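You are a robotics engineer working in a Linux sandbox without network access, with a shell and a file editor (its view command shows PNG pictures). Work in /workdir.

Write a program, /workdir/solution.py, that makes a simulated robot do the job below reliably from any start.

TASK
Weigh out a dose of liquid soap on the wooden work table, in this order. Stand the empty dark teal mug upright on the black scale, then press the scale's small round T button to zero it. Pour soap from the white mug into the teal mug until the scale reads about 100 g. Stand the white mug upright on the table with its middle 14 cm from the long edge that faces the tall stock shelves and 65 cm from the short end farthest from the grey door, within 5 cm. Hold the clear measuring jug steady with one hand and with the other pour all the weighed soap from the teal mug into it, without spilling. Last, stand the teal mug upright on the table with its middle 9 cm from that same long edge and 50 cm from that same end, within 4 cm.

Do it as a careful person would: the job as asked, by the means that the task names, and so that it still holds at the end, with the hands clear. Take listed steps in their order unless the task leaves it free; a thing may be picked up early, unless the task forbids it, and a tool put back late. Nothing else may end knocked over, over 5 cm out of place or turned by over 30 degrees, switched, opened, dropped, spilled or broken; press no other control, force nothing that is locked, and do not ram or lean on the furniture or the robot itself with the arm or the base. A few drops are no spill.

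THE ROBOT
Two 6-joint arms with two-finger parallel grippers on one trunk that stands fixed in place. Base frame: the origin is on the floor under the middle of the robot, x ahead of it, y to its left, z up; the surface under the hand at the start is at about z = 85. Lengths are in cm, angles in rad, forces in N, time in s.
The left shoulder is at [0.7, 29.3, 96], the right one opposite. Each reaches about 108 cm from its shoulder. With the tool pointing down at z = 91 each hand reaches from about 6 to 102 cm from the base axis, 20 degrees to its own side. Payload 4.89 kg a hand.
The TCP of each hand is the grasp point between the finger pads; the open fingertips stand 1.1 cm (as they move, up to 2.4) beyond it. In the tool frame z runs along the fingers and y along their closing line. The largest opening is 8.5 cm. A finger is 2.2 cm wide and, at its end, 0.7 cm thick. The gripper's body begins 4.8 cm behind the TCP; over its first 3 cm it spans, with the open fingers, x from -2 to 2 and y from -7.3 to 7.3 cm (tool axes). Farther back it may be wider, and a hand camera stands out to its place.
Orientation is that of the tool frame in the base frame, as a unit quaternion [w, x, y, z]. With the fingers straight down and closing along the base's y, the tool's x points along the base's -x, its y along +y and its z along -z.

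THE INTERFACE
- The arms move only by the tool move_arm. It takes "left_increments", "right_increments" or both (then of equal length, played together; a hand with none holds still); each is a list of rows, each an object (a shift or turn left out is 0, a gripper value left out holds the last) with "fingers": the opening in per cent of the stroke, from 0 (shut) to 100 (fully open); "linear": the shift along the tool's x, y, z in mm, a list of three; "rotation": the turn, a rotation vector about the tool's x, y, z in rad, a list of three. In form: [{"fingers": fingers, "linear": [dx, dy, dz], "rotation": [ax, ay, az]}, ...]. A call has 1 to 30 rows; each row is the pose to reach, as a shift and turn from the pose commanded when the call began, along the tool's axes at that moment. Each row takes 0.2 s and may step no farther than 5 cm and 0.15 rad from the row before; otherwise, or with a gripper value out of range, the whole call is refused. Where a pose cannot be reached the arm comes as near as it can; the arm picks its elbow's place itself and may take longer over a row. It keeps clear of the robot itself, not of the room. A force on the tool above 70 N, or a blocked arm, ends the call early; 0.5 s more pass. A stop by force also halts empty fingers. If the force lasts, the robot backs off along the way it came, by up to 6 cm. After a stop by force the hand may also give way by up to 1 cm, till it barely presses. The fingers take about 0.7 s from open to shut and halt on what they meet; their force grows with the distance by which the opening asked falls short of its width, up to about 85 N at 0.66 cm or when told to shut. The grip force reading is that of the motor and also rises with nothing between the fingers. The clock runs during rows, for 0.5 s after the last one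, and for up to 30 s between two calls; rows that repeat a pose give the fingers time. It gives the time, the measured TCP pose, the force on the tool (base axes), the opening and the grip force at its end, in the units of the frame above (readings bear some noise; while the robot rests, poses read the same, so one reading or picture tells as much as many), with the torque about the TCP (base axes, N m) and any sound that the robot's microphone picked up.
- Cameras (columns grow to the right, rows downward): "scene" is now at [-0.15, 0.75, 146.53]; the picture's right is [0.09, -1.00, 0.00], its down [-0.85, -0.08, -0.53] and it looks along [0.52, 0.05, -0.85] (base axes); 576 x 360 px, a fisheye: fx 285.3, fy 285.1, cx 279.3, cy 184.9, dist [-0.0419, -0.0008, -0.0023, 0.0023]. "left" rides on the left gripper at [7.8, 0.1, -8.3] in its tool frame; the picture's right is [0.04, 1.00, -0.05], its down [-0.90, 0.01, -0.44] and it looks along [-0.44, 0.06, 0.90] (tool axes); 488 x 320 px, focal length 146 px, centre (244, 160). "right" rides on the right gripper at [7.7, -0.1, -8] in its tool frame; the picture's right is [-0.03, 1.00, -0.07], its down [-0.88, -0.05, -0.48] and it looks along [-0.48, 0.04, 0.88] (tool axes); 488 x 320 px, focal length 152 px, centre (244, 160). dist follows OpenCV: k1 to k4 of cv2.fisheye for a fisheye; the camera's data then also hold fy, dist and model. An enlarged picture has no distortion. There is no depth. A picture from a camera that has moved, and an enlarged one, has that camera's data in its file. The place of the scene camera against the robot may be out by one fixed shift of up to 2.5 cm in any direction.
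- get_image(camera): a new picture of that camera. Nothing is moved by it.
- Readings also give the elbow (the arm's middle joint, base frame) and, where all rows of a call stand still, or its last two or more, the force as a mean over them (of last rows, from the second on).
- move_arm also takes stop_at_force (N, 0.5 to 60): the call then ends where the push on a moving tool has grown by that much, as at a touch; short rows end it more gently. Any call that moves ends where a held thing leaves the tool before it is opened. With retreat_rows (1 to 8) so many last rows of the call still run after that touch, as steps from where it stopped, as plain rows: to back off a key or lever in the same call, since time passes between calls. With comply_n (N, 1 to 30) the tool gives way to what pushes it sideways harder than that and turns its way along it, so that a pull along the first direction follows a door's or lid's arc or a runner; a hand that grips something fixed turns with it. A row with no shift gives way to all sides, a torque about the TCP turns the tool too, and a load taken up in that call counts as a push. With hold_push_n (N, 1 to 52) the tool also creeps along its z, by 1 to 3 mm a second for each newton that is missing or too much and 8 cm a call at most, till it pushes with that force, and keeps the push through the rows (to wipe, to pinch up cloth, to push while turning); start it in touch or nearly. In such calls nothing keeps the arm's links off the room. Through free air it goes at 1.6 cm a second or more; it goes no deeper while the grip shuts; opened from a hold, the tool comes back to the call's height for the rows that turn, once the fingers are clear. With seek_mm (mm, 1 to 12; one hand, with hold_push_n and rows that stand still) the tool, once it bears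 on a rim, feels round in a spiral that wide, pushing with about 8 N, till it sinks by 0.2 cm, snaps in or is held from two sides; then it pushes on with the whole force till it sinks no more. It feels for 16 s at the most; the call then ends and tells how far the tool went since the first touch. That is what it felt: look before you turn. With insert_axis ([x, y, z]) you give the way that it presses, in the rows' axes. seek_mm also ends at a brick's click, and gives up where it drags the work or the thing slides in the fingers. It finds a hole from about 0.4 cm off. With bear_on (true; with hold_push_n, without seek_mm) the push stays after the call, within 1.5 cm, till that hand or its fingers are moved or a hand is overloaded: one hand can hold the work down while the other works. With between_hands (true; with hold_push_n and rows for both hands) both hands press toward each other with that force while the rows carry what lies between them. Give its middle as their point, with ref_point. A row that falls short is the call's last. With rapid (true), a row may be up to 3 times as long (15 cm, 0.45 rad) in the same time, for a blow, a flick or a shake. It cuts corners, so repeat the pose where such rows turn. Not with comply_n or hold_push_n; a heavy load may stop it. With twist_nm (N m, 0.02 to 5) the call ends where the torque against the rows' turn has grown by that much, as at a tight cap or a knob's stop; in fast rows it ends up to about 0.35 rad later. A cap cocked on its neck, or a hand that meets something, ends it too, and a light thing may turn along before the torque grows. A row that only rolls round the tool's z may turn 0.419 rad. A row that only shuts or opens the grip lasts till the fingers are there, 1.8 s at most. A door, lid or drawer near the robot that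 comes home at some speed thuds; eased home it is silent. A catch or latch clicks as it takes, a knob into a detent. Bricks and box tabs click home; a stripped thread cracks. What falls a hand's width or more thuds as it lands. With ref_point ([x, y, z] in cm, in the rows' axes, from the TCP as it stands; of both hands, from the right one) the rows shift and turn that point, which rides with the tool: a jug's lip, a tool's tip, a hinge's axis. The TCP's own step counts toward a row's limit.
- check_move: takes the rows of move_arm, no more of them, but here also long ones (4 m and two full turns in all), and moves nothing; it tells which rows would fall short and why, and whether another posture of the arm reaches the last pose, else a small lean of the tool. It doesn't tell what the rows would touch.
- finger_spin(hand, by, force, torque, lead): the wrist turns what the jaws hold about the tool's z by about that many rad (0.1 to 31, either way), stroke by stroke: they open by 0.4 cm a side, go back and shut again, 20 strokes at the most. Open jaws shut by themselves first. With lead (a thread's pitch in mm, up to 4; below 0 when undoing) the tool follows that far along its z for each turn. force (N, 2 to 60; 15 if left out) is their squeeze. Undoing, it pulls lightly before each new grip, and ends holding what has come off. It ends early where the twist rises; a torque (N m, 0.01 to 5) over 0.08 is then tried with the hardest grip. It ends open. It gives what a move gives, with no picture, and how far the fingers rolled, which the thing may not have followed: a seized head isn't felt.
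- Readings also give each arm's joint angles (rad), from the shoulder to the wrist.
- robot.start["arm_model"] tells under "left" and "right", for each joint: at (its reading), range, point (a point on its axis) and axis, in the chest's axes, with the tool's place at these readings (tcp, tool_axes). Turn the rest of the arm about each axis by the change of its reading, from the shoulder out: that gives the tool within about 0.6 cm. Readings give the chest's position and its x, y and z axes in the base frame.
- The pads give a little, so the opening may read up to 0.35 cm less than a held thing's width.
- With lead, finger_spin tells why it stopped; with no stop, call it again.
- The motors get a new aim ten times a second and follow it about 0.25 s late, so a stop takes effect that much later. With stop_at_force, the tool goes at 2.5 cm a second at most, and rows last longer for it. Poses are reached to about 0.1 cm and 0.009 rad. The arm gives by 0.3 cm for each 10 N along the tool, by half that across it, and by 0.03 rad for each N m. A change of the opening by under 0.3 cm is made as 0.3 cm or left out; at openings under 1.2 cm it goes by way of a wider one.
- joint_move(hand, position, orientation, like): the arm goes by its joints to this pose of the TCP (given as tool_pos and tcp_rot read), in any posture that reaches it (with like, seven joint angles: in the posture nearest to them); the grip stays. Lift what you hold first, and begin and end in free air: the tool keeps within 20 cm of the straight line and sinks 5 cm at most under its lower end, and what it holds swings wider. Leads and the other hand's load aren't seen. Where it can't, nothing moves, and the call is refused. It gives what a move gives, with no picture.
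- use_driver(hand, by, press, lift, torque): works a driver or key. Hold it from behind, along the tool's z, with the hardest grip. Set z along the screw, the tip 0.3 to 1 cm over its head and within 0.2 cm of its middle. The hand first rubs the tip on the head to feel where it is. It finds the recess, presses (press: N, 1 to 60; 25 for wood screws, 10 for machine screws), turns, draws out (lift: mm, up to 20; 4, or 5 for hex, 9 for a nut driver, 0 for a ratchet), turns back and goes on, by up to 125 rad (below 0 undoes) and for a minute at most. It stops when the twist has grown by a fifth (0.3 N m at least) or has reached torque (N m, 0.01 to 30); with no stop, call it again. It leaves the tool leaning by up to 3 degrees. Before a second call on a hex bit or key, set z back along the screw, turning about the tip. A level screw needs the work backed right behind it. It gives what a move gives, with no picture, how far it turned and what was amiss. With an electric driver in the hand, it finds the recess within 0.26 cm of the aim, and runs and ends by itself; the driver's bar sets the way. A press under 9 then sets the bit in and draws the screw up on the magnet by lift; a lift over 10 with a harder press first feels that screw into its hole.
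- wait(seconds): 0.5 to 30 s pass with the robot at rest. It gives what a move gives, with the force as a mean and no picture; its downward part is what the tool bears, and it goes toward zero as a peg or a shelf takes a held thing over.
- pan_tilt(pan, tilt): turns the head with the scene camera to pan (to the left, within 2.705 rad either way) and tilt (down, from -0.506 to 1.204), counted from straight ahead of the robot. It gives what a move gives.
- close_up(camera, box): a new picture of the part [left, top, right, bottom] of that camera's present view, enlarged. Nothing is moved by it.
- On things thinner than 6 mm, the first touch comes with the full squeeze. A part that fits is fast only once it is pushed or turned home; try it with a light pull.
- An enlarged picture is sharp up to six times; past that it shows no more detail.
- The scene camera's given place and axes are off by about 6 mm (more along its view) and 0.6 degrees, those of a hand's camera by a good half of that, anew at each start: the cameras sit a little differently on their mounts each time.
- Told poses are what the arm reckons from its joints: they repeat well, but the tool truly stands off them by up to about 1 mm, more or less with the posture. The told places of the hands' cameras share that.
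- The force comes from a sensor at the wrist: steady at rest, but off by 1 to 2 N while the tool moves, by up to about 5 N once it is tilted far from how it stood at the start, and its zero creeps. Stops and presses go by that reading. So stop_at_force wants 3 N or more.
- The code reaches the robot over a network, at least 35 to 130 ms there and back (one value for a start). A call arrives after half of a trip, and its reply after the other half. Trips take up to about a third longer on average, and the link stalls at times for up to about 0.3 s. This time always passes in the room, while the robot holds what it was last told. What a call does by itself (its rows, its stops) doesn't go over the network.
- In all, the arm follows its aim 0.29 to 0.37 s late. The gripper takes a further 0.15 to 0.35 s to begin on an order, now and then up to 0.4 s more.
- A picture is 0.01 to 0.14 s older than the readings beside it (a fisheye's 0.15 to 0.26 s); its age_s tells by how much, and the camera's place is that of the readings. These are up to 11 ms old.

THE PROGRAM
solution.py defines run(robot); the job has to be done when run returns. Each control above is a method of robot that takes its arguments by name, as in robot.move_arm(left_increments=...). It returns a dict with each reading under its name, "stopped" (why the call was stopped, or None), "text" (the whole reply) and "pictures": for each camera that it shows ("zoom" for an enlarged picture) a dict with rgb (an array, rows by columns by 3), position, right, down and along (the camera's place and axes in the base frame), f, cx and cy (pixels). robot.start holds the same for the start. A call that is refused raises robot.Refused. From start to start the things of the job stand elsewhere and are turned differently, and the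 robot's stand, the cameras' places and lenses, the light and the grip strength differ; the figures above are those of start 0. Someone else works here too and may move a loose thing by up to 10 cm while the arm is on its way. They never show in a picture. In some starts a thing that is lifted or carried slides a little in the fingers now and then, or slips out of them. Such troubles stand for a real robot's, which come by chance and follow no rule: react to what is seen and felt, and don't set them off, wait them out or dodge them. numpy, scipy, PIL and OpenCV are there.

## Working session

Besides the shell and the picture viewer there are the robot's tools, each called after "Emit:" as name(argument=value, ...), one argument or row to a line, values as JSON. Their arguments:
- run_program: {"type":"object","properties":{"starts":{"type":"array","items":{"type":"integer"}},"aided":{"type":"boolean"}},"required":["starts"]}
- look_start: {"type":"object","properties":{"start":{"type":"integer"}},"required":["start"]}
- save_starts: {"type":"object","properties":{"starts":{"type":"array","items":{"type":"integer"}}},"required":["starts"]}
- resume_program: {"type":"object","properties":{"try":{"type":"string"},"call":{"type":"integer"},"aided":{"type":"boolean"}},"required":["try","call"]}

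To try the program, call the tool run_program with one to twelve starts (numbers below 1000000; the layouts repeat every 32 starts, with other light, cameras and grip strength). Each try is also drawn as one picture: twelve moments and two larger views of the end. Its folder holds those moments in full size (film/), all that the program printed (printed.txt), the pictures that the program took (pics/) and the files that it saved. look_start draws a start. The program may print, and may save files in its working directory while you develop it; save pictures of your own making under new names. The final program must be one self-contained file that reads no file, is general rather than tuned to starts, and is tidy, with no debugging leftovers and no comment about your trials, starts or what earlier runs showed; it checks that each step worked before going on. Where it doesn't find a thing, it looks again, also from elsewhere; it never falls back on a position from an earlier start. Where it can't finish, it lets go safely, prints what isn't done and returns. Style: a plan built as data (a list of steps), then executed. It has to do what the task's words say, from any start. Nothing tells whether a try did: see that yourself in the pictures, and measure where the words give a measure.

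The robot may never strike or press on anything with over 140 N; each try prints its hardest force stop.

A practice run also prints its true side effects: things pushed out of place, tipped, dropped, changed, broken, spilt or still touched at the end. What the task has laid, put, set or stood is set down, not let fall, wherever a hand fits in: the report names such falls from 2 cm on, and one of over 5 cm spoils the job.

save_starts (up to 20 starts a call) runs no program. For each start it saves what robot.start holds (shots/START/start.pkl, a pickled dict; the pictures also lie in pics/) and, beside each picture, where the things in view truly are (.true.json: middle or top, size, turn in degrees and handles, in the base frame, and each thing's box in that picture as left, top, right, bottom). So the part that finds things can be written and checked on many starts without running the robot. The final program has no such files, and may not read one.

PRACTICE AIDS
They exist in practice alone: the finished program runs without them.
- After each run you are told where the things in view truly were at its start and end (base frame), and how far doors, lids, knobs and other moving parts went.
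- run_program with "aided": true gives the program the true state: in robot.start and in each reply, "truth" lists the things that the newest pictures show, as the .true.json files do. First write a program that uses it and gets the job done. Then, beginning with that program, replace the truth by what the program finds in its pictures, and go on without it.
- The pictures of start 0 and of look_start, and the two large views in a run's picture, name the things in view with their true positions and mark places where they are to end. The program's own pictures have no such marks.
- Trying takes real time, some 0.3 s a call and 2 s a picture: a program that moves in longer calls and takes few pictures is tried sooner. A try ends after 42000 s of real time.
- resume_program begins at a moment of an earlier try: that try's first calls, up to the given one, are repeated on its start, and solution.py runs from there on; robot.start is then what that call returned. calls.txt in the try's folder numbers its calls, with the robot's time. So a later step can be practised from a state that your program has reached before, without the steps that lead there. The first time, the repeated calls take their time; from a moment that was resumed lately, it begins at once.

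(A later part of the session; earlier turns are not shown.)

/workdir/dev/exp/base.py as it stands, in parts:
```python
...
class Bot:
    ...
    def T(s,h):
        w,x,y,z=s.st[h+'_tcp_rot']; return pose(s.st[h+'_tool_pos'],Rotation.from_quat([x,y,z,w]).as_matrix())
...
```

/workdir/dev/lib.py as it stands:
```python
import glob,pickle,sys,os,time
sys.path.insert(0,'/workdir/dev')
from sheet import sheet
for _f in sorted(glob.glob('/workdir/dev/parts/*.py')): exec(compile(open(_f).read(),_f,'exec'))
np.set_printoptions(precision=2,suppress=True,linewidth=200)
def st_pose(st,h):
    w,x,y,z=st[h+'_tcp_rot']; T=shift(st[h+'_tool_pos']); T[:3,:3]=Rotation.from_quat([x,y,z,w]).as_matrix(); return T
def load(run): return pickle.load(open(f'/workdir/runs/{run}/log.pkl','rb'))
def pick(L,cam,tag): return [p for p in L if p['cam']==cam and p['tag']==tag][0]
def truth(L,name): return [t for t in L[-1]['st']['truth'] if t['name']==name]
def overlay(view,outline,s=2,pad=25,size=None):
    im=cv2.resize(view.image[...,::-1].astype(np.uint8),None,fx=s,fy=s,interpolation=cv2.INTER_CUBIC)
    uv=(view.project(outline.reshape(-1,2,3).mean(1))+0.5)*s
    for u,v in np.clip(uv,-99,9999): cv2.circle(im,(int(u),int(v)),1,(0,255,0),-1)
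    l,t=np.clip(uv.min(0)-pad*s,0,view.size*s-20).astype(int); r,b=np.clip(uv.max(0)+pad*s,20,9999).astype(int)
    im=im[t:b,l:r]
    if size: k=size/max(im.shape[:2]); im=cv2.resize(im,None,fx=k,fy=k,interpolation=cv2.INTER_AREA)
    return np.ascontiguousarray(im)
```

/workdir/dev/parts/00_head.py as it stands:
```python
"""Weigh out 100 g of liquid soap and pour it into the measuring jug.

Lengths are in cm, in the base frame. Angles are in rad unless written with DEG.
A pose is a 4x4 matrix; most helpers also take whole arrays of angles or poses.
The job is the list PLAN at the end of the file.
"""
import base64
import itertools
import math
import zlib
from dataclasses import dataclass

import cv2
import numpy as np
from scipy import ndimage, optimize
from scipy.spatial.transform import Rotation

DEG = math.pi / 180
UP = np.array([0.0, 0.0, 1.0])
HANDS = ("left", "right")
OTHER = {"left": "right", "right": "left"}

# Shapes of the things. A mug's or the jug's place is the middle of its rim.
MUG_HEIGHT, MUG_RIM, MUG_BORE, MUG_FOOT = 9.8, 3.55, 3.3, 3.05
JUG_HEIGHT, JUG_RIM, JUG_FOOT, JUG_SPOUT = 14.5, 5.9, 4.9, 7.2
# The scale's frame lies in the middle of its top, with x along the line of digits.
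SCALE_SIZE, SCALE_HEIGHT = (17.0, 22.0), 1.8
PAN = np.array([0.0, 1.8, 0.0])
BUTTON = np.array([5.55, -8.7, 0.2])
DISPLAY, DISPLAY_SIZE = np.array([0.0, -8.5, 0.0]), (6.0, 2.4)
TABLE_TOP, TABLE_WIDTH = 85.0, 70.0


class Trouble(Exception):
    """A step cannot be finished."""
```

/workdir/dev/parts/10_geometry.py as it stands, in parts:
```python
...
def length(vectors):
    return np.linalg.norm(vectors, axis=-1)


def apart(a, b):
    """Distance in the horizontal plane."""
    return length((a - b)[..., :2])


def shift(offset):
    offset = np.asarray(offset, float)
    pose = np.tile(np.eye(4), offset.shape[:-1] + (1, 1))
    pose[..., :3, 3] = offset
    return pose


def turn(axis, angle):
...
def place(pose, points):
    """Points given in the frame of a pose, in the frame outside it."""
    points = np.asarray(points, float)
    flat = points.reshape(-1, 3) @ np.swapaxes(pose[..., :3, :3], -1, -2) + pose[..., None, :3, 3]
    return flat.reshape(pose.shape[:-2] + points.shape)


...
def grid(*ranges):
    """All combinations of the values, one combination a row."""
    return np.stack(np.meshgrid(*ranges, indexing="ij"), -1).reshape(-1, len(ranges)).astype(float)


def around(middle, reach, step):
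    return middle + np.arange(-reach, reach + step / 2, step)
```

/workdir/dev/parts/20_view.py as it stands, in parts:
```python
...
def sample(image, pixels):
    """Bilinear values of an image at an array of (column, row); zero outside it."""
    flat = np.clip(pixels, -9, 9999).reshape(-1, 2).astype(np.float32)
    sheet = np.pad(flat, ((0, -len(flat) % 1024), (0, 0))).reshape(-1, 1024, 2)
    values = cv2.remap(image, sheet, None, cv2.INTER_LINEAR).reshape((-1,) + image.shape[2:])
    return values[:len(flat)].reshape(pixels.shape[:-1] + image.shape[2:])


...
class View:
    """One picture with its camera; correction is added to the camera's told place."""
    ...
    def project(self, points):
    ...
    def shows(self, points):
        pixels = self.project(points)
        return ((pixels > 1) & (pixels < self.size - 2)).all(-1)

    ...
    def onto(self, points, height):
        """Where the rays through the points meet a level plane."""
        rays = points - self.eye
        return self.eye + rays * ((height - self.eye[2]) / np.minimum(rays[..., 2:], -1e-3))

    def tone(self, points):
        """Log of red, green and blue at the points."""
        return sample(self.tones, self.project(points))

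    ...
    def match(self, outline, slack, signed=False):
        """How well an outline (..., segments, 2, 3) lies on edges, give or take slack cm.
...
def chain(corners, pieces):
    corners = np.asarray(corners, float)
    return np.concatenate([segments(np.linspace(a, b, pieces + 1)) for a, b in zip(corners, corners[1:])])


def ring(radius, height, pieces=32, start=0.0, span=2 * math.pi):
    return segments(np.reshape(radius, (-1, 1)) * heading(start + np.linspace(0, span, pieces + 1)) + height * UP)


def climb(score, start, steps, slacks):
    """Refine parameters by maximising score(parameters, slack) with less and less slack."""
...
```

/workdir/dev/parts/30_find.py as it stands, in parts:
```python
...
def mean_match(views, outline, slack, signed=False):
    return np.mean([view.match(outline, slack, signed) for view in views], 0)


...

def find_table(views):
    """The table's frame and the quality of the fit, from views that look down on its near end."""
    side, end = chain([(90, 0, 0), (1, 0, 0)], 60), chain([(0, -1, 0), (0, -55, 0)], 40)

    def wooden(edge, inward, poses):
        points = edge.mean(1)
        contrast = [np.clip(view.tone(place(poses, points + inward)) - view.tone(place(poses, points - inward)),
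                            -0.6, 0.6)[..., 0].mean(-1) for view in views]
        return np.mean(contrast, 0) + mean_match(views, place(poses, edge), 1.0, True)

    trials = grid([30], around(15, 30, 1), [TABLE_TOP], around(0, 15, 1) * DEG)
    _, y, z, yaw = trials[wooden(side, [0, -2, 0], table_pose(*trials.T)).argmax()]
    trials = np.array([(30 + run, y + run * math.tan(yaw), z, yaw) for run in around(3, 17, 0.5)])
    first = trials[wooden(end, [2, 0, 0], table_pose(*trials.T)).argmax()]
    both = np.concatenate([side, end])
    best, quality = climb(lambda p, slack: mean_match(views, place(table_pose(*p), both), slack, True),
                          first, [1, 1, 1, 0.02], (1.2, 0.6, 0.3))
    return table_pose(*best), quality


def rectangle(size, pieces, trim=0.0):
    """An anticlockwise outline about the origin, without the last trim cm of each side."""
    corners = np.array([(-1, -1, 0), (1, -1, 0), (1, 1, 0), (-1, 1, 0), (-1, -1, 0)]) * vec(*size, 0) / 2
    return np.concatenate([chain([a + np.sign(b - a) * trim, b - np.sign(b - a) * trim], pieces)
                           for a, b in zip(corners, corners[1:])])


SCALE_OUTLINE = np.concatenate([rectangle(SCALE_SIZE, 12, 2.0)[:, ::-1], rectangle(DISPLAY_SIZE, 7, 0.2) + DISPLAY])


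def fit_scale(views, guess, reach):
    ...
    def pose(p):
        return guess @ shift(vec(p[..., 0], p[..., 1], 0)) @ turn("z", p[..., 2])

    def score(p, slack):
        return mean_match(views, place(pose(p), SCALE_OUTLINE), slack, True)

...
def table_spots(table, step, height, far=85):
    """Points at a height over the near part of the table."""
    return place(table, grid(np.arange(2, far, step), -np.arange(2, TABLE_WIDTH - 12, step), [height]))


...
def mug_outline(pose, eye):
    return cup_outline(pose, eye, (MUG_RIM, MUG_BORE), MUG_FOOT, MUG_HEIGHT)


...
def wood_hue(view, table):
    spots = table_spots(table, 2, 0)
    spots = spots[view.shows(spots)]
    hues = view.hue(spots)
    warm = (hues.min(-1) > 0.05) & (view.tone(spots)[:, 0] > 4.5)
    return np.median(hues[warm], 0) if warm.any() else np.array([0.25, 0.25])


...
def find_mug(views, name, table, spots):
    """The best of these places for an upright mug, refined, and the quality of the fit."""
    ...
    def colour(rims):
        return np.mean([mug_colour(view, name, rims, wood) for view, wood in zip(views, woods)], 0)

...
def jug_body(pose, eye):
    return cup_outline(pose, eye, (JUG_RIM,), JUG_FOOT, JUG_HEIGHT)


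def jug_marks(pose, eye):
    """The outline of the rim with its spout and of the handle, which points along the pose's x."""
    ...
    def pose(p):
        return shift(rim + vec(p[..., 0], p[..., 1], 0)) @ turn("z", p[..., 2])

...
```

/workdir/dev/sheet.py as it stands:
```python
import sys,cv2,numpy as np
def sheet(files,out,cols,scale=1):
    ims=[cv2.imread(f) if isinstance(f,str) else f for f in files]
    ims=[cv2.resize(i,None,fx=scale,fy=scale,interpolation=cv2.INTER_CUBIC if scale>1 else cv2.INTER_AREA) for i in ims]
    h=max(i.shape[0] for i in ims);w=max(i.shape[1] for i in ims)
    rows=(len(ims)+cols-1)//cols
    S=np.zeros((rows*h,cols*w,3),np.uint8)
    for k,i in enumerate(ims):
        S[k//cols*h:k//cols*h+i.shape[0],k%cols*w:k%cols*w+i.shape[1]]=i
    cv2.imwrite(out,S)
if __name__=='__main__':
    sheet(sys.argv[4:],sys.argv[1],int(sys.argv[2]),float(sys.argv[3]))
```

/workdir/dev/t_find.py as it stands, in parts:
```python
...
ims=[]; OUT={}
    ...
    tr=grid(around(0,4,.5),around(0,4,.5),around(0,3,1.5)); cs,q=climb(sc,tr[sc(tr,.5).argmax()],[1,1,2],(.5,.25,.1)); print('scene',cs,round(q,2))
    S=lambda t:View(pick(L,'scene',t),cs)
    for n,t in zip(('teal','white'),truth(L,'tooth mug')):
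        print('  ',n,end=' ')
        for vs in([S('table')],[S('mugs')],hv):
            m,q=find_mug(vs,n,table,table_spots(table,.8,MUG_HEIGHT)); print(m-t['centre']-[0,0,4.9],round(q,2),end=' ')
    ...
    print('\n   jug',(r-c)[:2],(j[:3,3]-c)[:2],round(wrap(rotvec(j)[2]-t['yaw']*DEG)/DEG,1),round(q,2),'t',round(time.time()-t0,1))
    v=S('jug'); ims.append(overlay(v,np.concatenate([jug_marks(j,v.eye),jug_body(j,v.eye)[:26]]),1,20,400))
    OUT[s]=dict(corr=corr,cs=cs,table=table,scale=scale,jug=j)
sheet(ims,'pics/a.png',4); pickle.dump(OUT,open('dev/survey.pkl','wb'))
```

View /workdir/pics/a.png

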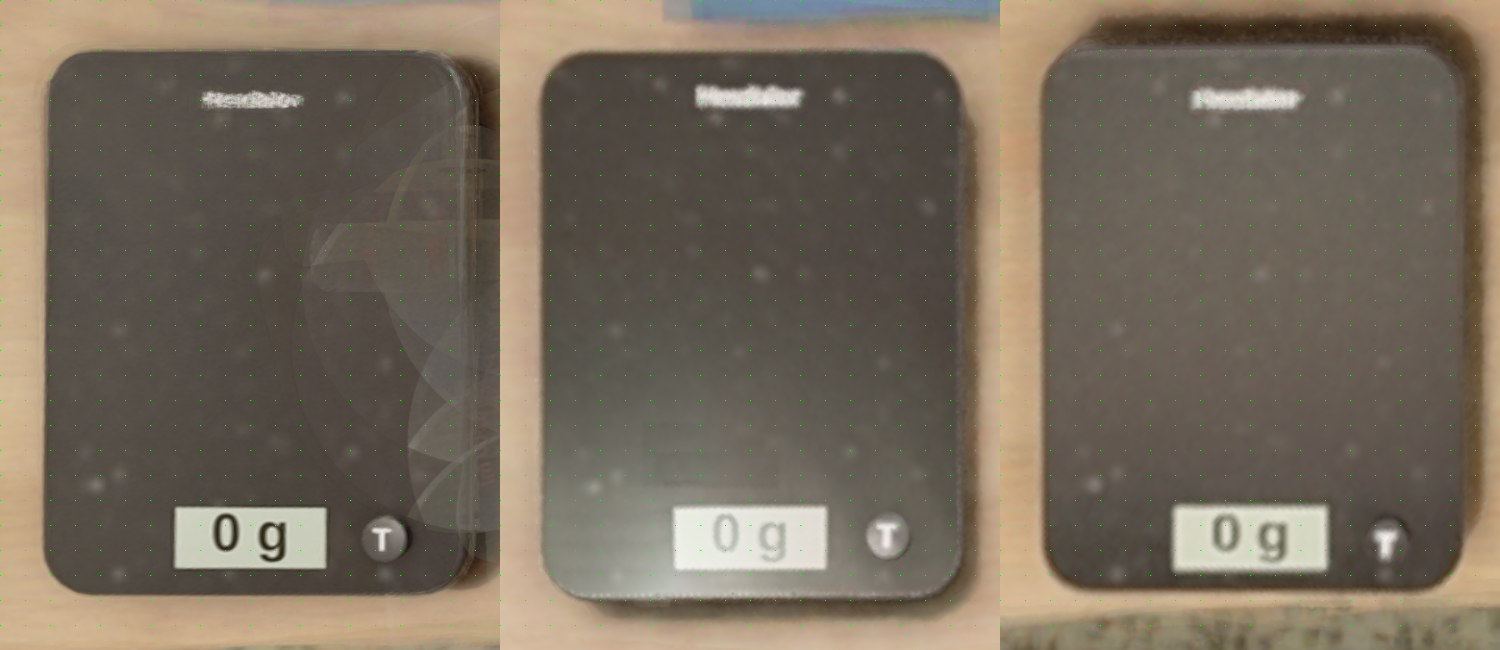

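```bash
cd /workdir; python3 - <<'E'
p='/workdir/dev/parts/30_find.py'; s=open(p).read()
s=s.replace('''SCALE_OUTLINE = np.concatenate([rectangle(SCALE_SIZE, 12, 2.0)[:, ::-1], rectangle(DISPLAY_SIZE, 7, 0.2) + DISPLAY])
''','''DISPLAY_OUTLINE = rectangle(DISPLAY_SIZE, 7, 0.2) + DISPLAY


def scale_outline(scale, eye):
    """The display and those edges of the scale's top that hide their own shadow, in the scale's frame."""
    edges = rectangle(SCALE_SIZE, 14, 2.0)[:, ::-1]
    outward = np.cross(UP, edges[:, 1] - edges[:, 0])
    sight = place(np.linalg.inv(scale), eye) - edges[:, 0]
    facing = (outward * sight).sum(-1) / (length(outward) * length(sight))
    return np.concatenate([edges[facing < 0.1], DISPLAY_OUTLINE])
''')
s=s.replace("return mean_match(views, place(pose(p), SCALE_OUTLINE), slack, True)","return np.mean([view.match(place(pose(p), scale_outline(guess, view.eye)), slack, True) for view in views], 0)")
s=s.replace("chain([(90, 0, 0), (1, 0, 0)], 60), chain([(0, -1, 0), (0, -55, 0)], 40)","TABLE_SIDE, chain([(0, -1, -0.2), (0, -55, -0.2)], 40)")
s=s.replace('''def find_table(views):''','''TABLE_SIDE = chain([(90, 0, -0.2), (1, 0, -0.2)], 60)


def find_table(views):''')
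s+='''def head_correction(view, table, scale, rims):
    """The error of the scene camera's told place, from things that the hand cameras have located."""
    edges = np.concatenate([place(scale, scale_outline(scale, view.eye)), place(table, TABLE_SIDE[::2])])

    def score(errors, slack):
        moved = errors[..., None, None, :]
        return (2 * view.match(edges - moved, slack, True)
                + sum(view.match(mug_outline(shift(rim), view.eye) - moved, slack) for rim in rims)
                - 0.002 * (errors ** 2).sum(-1))

    trials = grid(around(0, 5, 0.5), around(0, 5, 0.5), around(0, 3, 1.5))
    return climb(score, trials[score(trials, 0.5).argmax()], [1, 1, 2], (0.5, 0.25, 0.15))


def clutter_heights(views, table, cells, tallest=38):
    """How high things may stand on cells (table frame): space is free where a view sees bare wood through it."""
    levels = np.arange(0.5, tallest)
    points = place(table, cells[..., None, :] + levels[:, None] * UP)
    free = np.zeros(points.shape[:-1], bool)
    for view in views:
        offset = -np.diff(view.tones, axis=-1) - wood_hue(view, table)
        bare = (length(offset / [0.13, 0.16]) < 1) & (view.tones[..., 0] > 4.3)
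        bare = cv2.morphologyEx(bare.astype(np.float32), cv2.MORPH_OPEN, np.ones((3, 3)))
        along, across, _ = np.moveaxis(place(np.linalg.inv(table), view.onto(points, table[2, 3])), -1, 0)
        free |= (sample(bare, view.project(points)) > 0.5) & (along > 0) & (across < 0) & (across > -TABLE_WIDTH)
    solid = ndimage.binary_closing(~free, np.ones((1, 1, 5)), border_value=1) | ~free
    groups, _ = ndimage.label(solid)
    solid &= np.isin(groups, groups[..., 1])
    return (solid * (levels + 0.5)).max(-1)


'''
open(p,'w').write(s)
p='/workdir/dev/parts/00_head.py'; s=open(p).read()
s=s.replace("(17.0, 22.0), 1.8","(16.8, 21.9), 1.8").replace("[5.55, -8.7, 0.2]","[5.5, -8.6, 0.25]").replace("[0.0, -8.5, 0.0]","[0.0, -8.55, 0.1]")
open(p,'w').write(s)
p='/workdir/dev/t_find.py'; s=open(p).read()
a=s.index("    sv=View"); b=s.index("    S=lambda")
s=s[:a]+"    rims=[find_mug(hv,n,table,table_spots(table,.8,MUG_HEIGHT))[0] for n in('teal','white')]; cs,q=head_correction(View(pick(L,'scene','table')),table,scale,rims); print('scene',cs,round(q,2))\n"+s[b:]
s=s.replace("    v=S('jug'); ims.append(overlay(v,np.concatenate([jug_marks(j,v.eye),jug_body(j,v.eye)[:26]]),1,20,400))","""    cells=grid(np.arange(0,100),-np.arange(0,72),[0]).reshape(100,72,3); H=clutter_heights(hv+[S('table'),V('left','start'),V('right','start')],table,cells); ims.append(cv2.resize(cv2.applyColorMap((H[::-1]*6.5).astype(np.uint8),cv2.COLORMAP_JET),None,fx=4,fy=4,interpolation=0))
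    if s==8: ims+=[cv2.resize(v.image[...,::-1].astype(np.uint8),None,fx=.8,fy=.8) for v in hv[1:3]]""").replace("for vs in([S('table')],[S('mugs')],hv)","for vs in([S('table')],hv)").replace("a.png',4","a.png',5")
open(p,'w').write(s)
E
python3 dev/t_find.py
```

```text
1 left [-0.18  0.22 -0.03] 0.62 1 right [-0.1  -0.36 -0.01] 0.63 table [ 95.24 -14.55  -0.06] 0.1 0.67
  scale [-0.37 -0.37  0.06] 0.8 0.53 btn [-0.39 -0.44  0.01] scene [-0.54  1.08  0.65] 2.66
   teal [-0.19 -0.21  0.06] 0.69 [-0.16  0.01  0.06] 0.69    white [-0.13 -0.22  0.06] 0.51 [ 0.04 -0.05  0.06] 0.49 
   jug [-0.39 -0.68] [-0.44 -0.26] 2.7 0.36 t 4.7
2 left [ 0.04 -0.5   0.38] 0.66 2 right [ 0.   -0.35 -0.33] 0.69 table [ 94.74 -14.82  -0.52] -0.4 0.62
  scale [-0.13  0.11  0.52] -0.6 0.64 btn [-0.09  0.17  0.47] scene [0.06 1.66 0.32] 2.71
   teal [0.11 0.12 0.42] 0.71 [-0.05  0.25  0.42] 0.64    white [-0.39  0.14  0.42] 0.49 [-0.07  0.26  0.42] 0.48 
   jug [-0.02  0.09] [-0.14  0.32] -0.6 0.38 t 4.7
3 left [-0.04 -0.21  0.26] 0.62 3 right [-0.16  0.15 -0.  ] 0.7 table [ 94.49 -15.29  -0.61] 0.4 0.67
  scale [-0.12  0.55  0.61] -0.9 0.69 btn [-0.06  0.59  0.66] scene [0.11 1.62 0.72] 2.74
   teal [0.06 0.42 0.61] 0.69 [0.16 0.54 0.61] 0.66    white [-0.07  0.35  0.61] 0.36 [-0.01  0.42  0.61] 0.46 
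   jug [-0.34  0.93] [-0.33  0.73] -0.5 0.38 t 4.5
4 left [ 0.28  0.25 -0.05] 0.62 4 right [-0.06 -0.25 -0.2 ] 0.66 table [ 95.09 -14.31  -0.07] -0.3 0.66
  scale [-0.11 -0.23  0.07] 0.6 0.66 btn [-0.11 -0.26  0.12] scene [-0.67  1.53  0.27] 2.51
   teal [ 0.16 -0.29  0.07] 0.67 [ 0.04 -0.11  0.07] 0.56    white [-0.28 -0.42  0.07] 0.41 [-0.11 -0.11  0.07] 0.42 
   jug [ 0.23 -0.47] [-0.08 -0.03] -0.5 0.41 t 4.6
5 left [-0.07 -0.04  0.01] 0.72 5 right [-0.09 -0.01  0.6 ] 0.66 table [ 95.13 -14.59   0.24] -0.1 0.65
  scale [ 0.08 -0.29 -0.24] 0.3 0.62 btn [ 0.09 -0.27 -0.29] scene [ 0.35 -1.02  1.29] 2.67
   teal [ 0.23 -0.03 -0.24] 0.72 [ 0.11 -0.12 -0.24] 0.64    white [ 0.44 -0.07 -0.24] 0.3 [ 0.14 -0.2  -0.24] 0.48 
   jug [ 0.13 -1.08] [ 0.16 -0.51] 1.2 0.37 t 4.4
6 left [-0.07  0.17 -0.11] 0.66 6 right [-0.03  0.07 -0.16] 0.62 table [ 95.03 -14.24   0.12] -0.0 0.63
  scale [-0.08 -0.28 -0.12] 0.4 0.7 btn [-0.08 -0.22 -0.07] scene [-1.36  0.35  0.49] 2.48
   teal [ 0.11 -0.46 -0.12] 0.67 [-0.06 -0.11 -0.12] 0.59    white [-0.39 -0.34 -0.12] 0.35 [-0.13 -0.22 -0.12] 0.48 
   jug [0.14 0.34] [0.01 0.2 ] -1.5 0.36 t 4.4
7 left [ 0.27  0.25 -0.17] 0.72 7 right [ 0.03  0.24 -0.01] 0.61 table [ 94.99 -14.5   -0.19] -0.3 0.63
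  scale [-0.07 -0.09  0.19] -0.9 0.58 btn [ 0.02 -0.    0.14] scene [-0.49 -0.03  1.31] 2.46
   teal [ 0.12 -0.21  0.09] 0.65 [0.09 0.08 0.09] 0.46    white [-0.2  -0.37  0.09] 0.29 [-0.1  -0.13  0.09] 0.44 
   jug [0.02 0.35] [0.13 0.51] -1.0 0.33 t 4.3
8 left [ 0.14  0.07 -0.78] 0.66 8 right [-0.27 -0.09  0.29] 0.65 table [ 95.02 -14.33  -0.08] -0.6 0.69
  scale [-0.11 -0.15  0.08] -0.1 0.76 btn [-0.05 -0.15  0.13] scene [ 1.71  1.75 -0.76] 2.87
   teal [-0.06 -0.08  0.08] 0.73 [-0.07 -0.11  0.08] 0.66    white [ 0.12 -0.22  0.08] 0.35 [-0.2  -0.12  0.08] 0.28 
   jug [-0.15 -0.42] [-0.2  0. ] 1.8 0.34 t 4.5
```

View /workdir/pics/a.png

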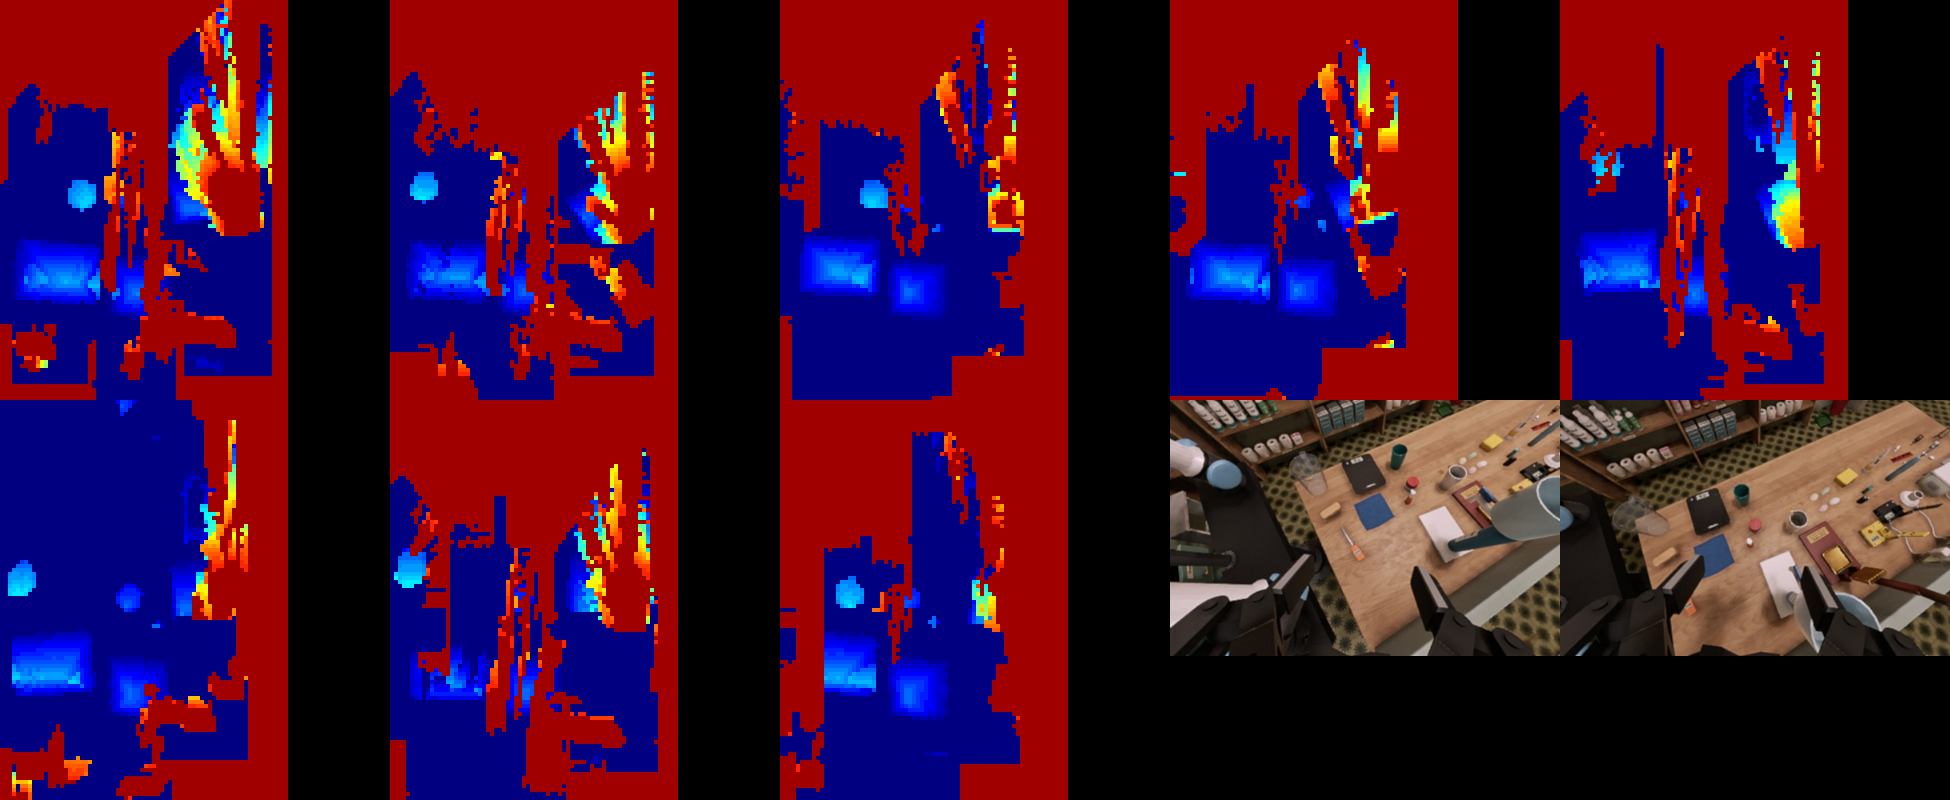

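```bash
cd /workdir; python3 - <<'E'
p='/workdir/dev/parts/30_find.py'; s=open(p).read()
s=s[:s.index("def clutter_heights")]
s+='''@dataclass
class Bystander:
    """A thing to keep clear of: ranges of its hue against the wood's, where that shows, and its bulk."""
    red_green: tuple
    green_blue: tuple
    radius: float
    levels: tuple
    posts: tuple  # upright cylinders as (offset toward the shelves, radius, bottom, top)


BYSTANDERS = {
    "water softener": Bystander((-2.5, -0.45), (-1.0, -0.33), 2.2, (4, 8, 12, 16, 20),
                                ((0, 4.0, 0, 24), (0, 5.5, 22, 34), (7, 3.0, 19, 25), (11, 3.2, 18, 25))),
    "cream jar": Bystander((0.45, 2.5), (-0.5, -0.08), 2.2, (4.6,), ((0, 3.2, 0, 5.8),)),
    "shampoo bottle": Bystander((0.22, 2.5), (-0.05, 1.5), 0.9, (1.5, 3, 4.5, 5.5), ((0, 2.2, 0, 9.5),)),
}


def find_bystander(views, thing, table):
    """Where the thing stands on the table, and how much of it has the right colour."""
    spots = place(table, grid(np.arange(20, 85, 0.8), -np.arange(2, TABLE_WIDTH - 2, 0.8), [0]))
    body = np.concatenate([ring(thing.radius, level, 8)[:, 0] for level in thing.levels])
    shares = []
    for view in views:
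        points = spots[:, None] + body
        low, high = np.transpose([thing.red_green, thing.green_blue])
        offset = view.hue(points) - wood_hue(view, table)
        shares.append((((offset > low) & (offset < high)).all(-1) & view.shows(points)).mean(-1))
    merit = np.mean(np.sqrt(shares), 0) ** 2
    near = (merit >= 0.9 * merit.max()) & (apart(spots, spots[merit.argmax()]) < 3)
    return spots[near].mean(0), merit.max()


'''
open(p,'w').write(s)
E
cat > /tmp/t.py <<'E'
import sys; sys.path.insert(0,'dev')
from lib import *
O=pickle.load(open('dev/survey.pkl','rb')); ims=[]
for s in range(1,9):
    L=load(f'007_start{s}'); o=O[s]; table=o['table']
    V=lambda c,t:(lambda p:View(p,st_pose(p['st'],c)[:3,:3]@o['corr'][c]))(pick(L,c,t))
    vs=[V('left','look'),V('right','lookA'),V('left','lookB'),View(pick(L,'scene','table'),o['cs'])]; out=[]
    for n,b in BYSTANDERS.items():
        r,q=find_bystander(vs,b,table); t=truth(L,{'w':'water softener tap','c':'face cream jar','s':'guest shampoo bottle'}[n[0]]) or truth([L[6]],'water softener tap')
        print(n[0],(table[:3,:3].T@(r-t[0]['centre']))[:2] if t else None,round(q,2),end='  ')
        for off,rad,lo,hi in b.posts: out+=[ring(rad,z,20)+r+off*table[:3,1] for z in(lo,hi)]
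    print()
    if s in(1,4,8): ims+=[overlay(v,np.concatenate(out),3,10,330) for v in (vs[2],vs[3])]
sheet(ims,'pics/a.png',6)
E
python3 /tmp/t.py
```

```text
w [-25.55  15.38] 0.34  c [-0.19 -0.02] 1.0  s [-0.46 -0.51] 0.39  
w None 0.13  c [-0.11  0.31] 0.87  s [-0.52 -0.33] 0.3  
w [-0.82 -8.65] 0.1  c [-0.56  0.14] 0.53  s [-0.66 -0.13] 0.27  
w [-25.92  10.44] 0.16  c [-0.09  0.26] 0.9  s [-0.51 -0.68] 0.35  
w None 0.29  c [-0.04 -0.05] 0.83  s [-0.24 -0.46] 0.46  
w [-29.48   9.79] 0.08  c [-0.22 -0.41] 0.8  s [-0.33 -0.55] 0.38  
w None 0.05  c [-0.46 -0.21] 0.8  s [-0.68 -0.47] 0.34  
w [-26.37  14.67] 0.06  c [-0.24 -0.27] 0.61  s [-0.73 -0.1 ] 0.36  
```

View /workdir/pics/a.png

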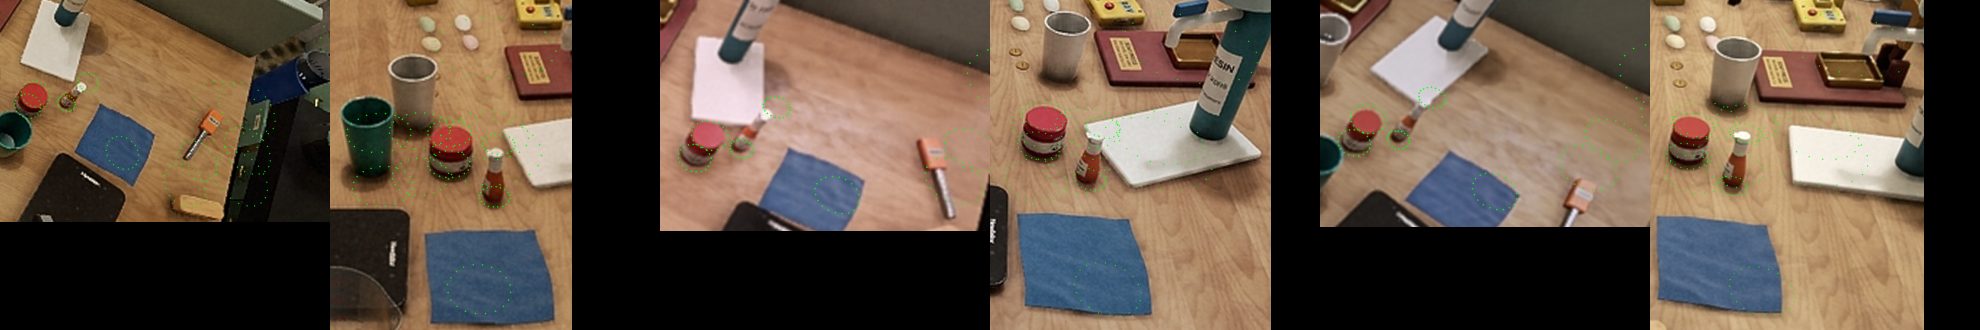

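```bash
cd /workdir; ls dev dev/parts; python3 - <<'E'
p='/workdir/dev/parts/30_find.py'; s=open(p).read()
s=s[:s.index("@dataclass\nclass Bystander")]
s+='''def posts(pose, rows):
    """Upright cylinders (x, y, radius, bottom, top) given in the frame of a pose, in the base frame."""
    rows = np.array(rows, float)
    rows[:, :2] = place(pose, rows[:, :3] * [1, 1, 0])[:, :2]
    rows[:, 3:] += pose[2, 3]
    return rows


def find_softener(views, table):
    """The bulk of the tall water softener, found by its white base plate."""
    spots = place(table, grid(np.arange(10, 85, 1.5), -np.arange(25, TABLE_WIDTH - 6, 1.5), [1]))
    patch = spots[:, None] + grid(around(0, 5, 2), around(0, 8, 2), [0])
    whiteness = sum(view.tone(patch).min(-1).mean(-1) for view in views)
    guess = table.copy()
    guess[:3, 3] = spots[whiteness.argmax()]

    def pose(p):
        return guess @ shift(vec(p[..., 0], p[..., 1], 0)) @ turn("z", p[..., 2])

    trials = grid(around(0, 5, 0.7), around(0, 6, 0.7), around(0, 36, 3) * DEG)
    merit = mean_match(views, place(pose(trials), rectangle((14, 22), 8, 1)), 0.6, True)
    bulk = [(0, -5.5, 4, 0, 24), (0, -5.5, 6, 22, 33), (0, 1, 3, 18, 23), (0, 4, 3.5, 18, 24), (0, 7.5, 2.2, 16, 22)]
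    return posts(pose(trials[merit.argmax()]), bulk), merit.max()


def find_vivid(views, table, red_green, green_blue, girth, levels, radius, height):
    """The bulk of a small red or orange thing, found by ranges of its hue against the wood's."""
    spots = table_spots(table, 0.8, 0)
    points = spots[:, None] + np.concatenate([ring(girth, level, 8)[:, 0] for level in levels])
    low, high = np.transpose([red_green, green_blue])
    shares = []
    for view in views:
        offset = view.hue(points) - wood_hue(view, table)
        shares.append((((offset > low) & (offset < high)).all(-1) & view.shows(points)).mean(-1))
    merit = np.mean(np.sqrt(shares), 0) ** 2
    return posts(shift(spots[merit.argmax()]), [(0, 0, radius, 0, height)]), merit.max()


def find_bystanders(views, table):
    """The bulk of the softener, the cream jar and the shampoo bottle, which the arms have to avoid."""
    found = [find_softener(views, table),
             find_vivid(views, table, (0.45, 2.5), (-0.5, -0.08), 2.2, [4.6], 3.2, 5.8),
             find_vivid(views, table, (0.22, 2.5), (-0.05, 1.5), 0.9, [1.5, 3, 4.5, 5.5], 2.4, 9.5)]
    return np.concatenate([np.empty((0, 5))] + [bulk for bulk, quality in found if quality > 0.1])


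'''
open(p,'w').write(s)
E
cat > /tmp/t.py <<'E'
import sys; sys.path.insert(0,'dev')
from lib import *
O=pickle.load(open('dev/survey.pkl','rb')); ims=[]
for s in range(1,9):
    L=load(f'007_start{s}'); o=O[s]; table=o['table']
    V=lambda c,t:(lambda p:View(p,st_pose(p['st'],c)[:3,:3]@o['corr'][c]))(pick(L,c,t))
    vs=[V('left','look'),V('right','lookA'),V('left','lookB'),View(pick(L,'scene','table'),o['cs'])]; out=[]
    P=find_bystanders(vs,table); o['posts']=P; print(round(find_softener(vs,table)[1],2),P[0,:2],P[-2,:2]-truth(L,'face cream jar')[0]['centre'][:2],P[-1,:2]-truth(L,'guest shampoo bottle')[0]['centre'][:2])
    for x,y,rad,lo,hi in P[:5]: out+=[ring(rad,z,20)+[x,y,0] for z in(lo,hi)]
    if s in(1,4,8): ims+=[overlay(v,np.concatenate(out),2,10,330) for v in (vs[1],vs[3])]
sheet(ims,'pics/a.png',6); pickle.dump(O,open('dev/survey.pkl','wb'))
E
python3 /tmp/t.py
```

```text
dev:
exp
lib.py
logsheet.py
parts
sheet.py
survey.pkl
t_find.py
truth.py

dev/parts:
00_head.py
10_geometry.py
20_view.py
30_find.py
0.31 [ 85.42 -26.71] [-0.22  0.36] [-0.52 -0.83]
0.29 [ 86.62 -30.92] [-0.5  -0.14] [-0.33 -0.63]
0.28 [ 76.76 -51.52] [-0.16  0.14] [33.8  -7.93]
0.26 [ 77.54 -42.73] [-0.08  0.26] [-0.53 -0.67]
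0.32 [ 89.27 -38.6 ] [-0.01 -0.45] [-0.21 -0.47]
0.28 [ 81.73 -36.53] [-0.94 -0.6 ] [-0.37 -0.52]
0.29 [ 86.99 -33.58] [-0.05 -0.21] [-0.66 -0.49]
0.26 [ 78.48 -52.35] [-0.16 -0.53] [-0.57  0.22]
```

View /workdir/pics/a.png

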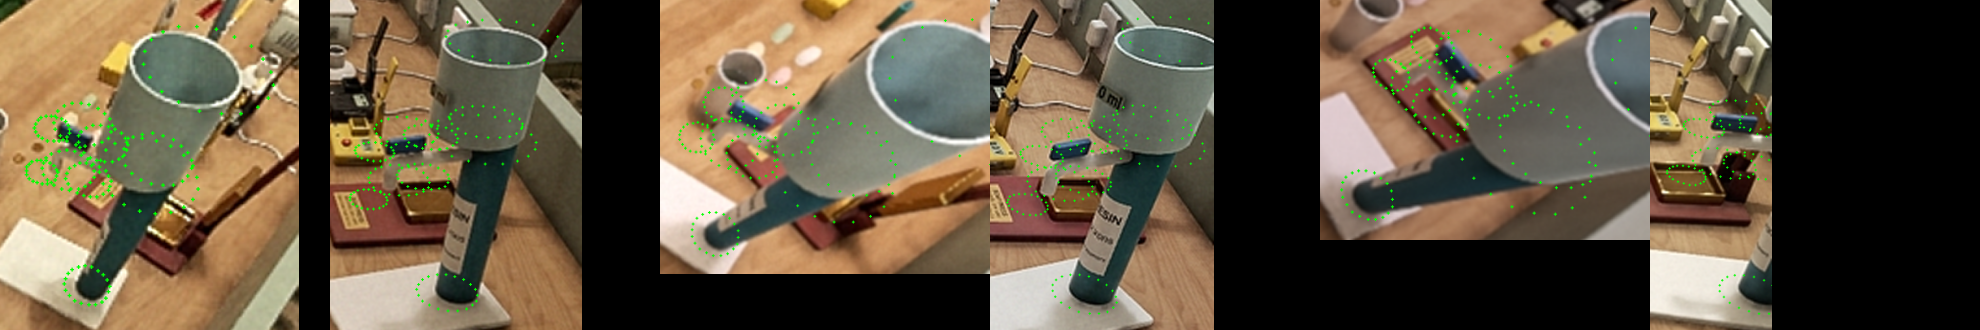

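```bash
cd /workdir; python3 - <<'E'
p='/workdir/dev/parts/30_find.py'; s=open(p).read()
s=s.replace("rectangle((14, 22), 8, 1)), 0.6, True)","rectangle((14, 22), 8, 1)), 0.6)")
s=s.replace("bulk = [(0, -5.5, 4, 0, 24), (0, -5.5, 6, 22, 33), (0, 1, 3, 18, 23), (0, 4, 3.5, 18, 24), (0, 7.5, 2.2, 16, 22)]","bulk = [(0, -5.3, 3.2, 0, 24), (0, -5.3, 5.2, 22, 33), (0, 1, 2.2, 19, 23), (0, 4.2, 2.8, 19, 24), (0, 6, 2, 16, 22)]")
s=s.replace('''    points = spots[:, None] + np.concatenate([ring(girth, level, 8)[:, 0] for level in levels])
''','''    body, air = (np.concatenate([ring(size, level, 8)[:, 0] for level in levels]) for size in (girth, girth + 3.5))
    points = spots[:, None] + np.array([body, air])[:, None]
''')
s=s.replace("    merit = np.mean(np.sqrt(shares), 0) ** 2\n","    inside, outside = np.moveaxis(shares, 1, 0)\n    merit = np.mean(np.sqrt(np.maximum(inside - outside, 0)), 0) ** 2\n")
open(p,'w').write(s)
E
python3 /tmp/t.py
cat > dev/glyphs.py <<'E'
import sys; sys.path.insert(0,'dev')
from lib import *
d=pickle.load(open('shots/0/start.pkl','rb')); v=View(d['pictures']['scene']); G=grid(np.arange(0,300.),np.arange(40,200.),[0])
for px in([122,178],[150,105],[75,232]): print('shelf foot',G[length(v.project(G)-px).argmin()])
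L5=load('005_start0'); L6=load('006_start0'); T=shift([66.3,0.1,86.8])@turn('z',173*DEG)
Z=[p for p in L5 if p['cam']=='left' and p['f']>200][10:26]
data=list(zip(Z,[14,19,27,30,36,39,46,49,56,59,67,71,78,82,85,87]))+list(zip(L6[:8],[88,88,89,90,90,90,95,96]))+[(L5[27],82),(load('004_start0')[6],45),(L6[18],7),(L6[22],4),(L6[26],2)]
out=[]
for p,val in data:
    v=View(p); sc=lambda q,sl:v.match(place(T@shift(vec(q[...,0],q[...,1],0)),DISPLAY_OUTLINE),sl,True); tr=grid(around(0,1,.25),around(0,1,.25)); b,_=climb(sc,tr[sc(tr,.25).argmax()],[1,1],(.2,.1))
    X,Y=np.meshgrid(np.arange(-2.99,3,.02),np.arange(1.19,-1.2,-.02)); im=sample(v.image,v.project(place(T@shift(vec(*b,0)+DISPLAY),vec(X,Y,0)))).mean(-1)
    ink=np.clip((np.percentile(im,75)-im)/(np.percentile(im,75)*0.8),0,1); out.append((val,ink))
    if p['cam']=='scene':
        m=ink[4:-4,10:-10]>.5; cols=np.flatnonzero(np.diff(m.any(0).astype(int))); print(val,(cols+11)*.02-3,1.2-(np.flatnonzero(np.diff(m[:,:150].any(1).astype(int)))+5)*.02)
pickle.dump(out,open('dev/ink.pkl','wb'))
E
python3 dev/glyphs.py
```

```text
0.47 [ 85.37 -26.52] [-0.22  0.36] [-0.52 -0.83]
0.42 [ 85.8  -30.83] [-0.5  -0.14] [-0.33 -0.63]
0.44 [ 76.74 -51.32] [-0.16  0.14] [-0.53 -0.39]
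0.36 [ 77.48 -42.54] [-0.08  0.26] [-0.53 -0.67]
0.49 [ 89.18 -38.42] [-0.01 -0.45] [-0.21 -0.47]
0.39 [ 81.41 -43.32] [-0.94 -0.6 ] [-0.37 -0.52]
0.46 [ 87.01 -33.38] [-0.05 -0.21] [-0.66 -0.49]
0.36 [ 78.52 -52.16] [-0.16 -0.53] [-0.57  0.22]
shelf foot [ 86. 118.   0.]
shelf foot [159. 124.   0.]
shelf foot [ 40. 143.   0.]
88 [-2.08 -1.02 -0.9   0.18  0.9   2.  ] [ 0.98 -0.54]
88 [-2.08 -1.02 -0.9   0.18  0.92  2.  ] [ 0.98 -0.54]
89 [-2.08 -1.02 -0.88  0.16  0.92  2.  ] [ 0.96 -0.54]
90 [-2.06 -1.02 -0.88  0.16  0.92  2.  ] [ 0.98 -0.54]
90 [-2.06 -1.02 -0.88  0.16  0.92  2.  ] [ 0.98 -0.54]
90 [-2.06 -1.02 -0.88  0.16  0.92  2.  ] [ 0.98 -0.54]
95 [-2.06 -1.02 -0.88  0.18  0.92  2.  ] [ 0.98 -0.54]
96 [-2.08 -1.02 -0.9   0.16  0.92  2.  ] [ 0.98 -0.54]
82 [-2.08 -1.02 -0.9   0.16  0.9   2.  ] [ 0.98 -0.54]
45 [-2.12 -0.94 -0.92  0.2   0.92  2.02] [ 0.98 -0.52]
7 [-2.78 -1.52 -0.4   0.32  1.5   1.52  1.74  1.78] [ 1.1   1.02 -0.5 ]
4 [-1.58 -0.38  0.32  1.48  1.62  1.66  1.86  1.9   1.94] [ 1.02 -0.48]
2 [-1.5  -0.42  0.32  1.48  1.94  2.08  2.32] [ 1.02 -0.5 ]
```

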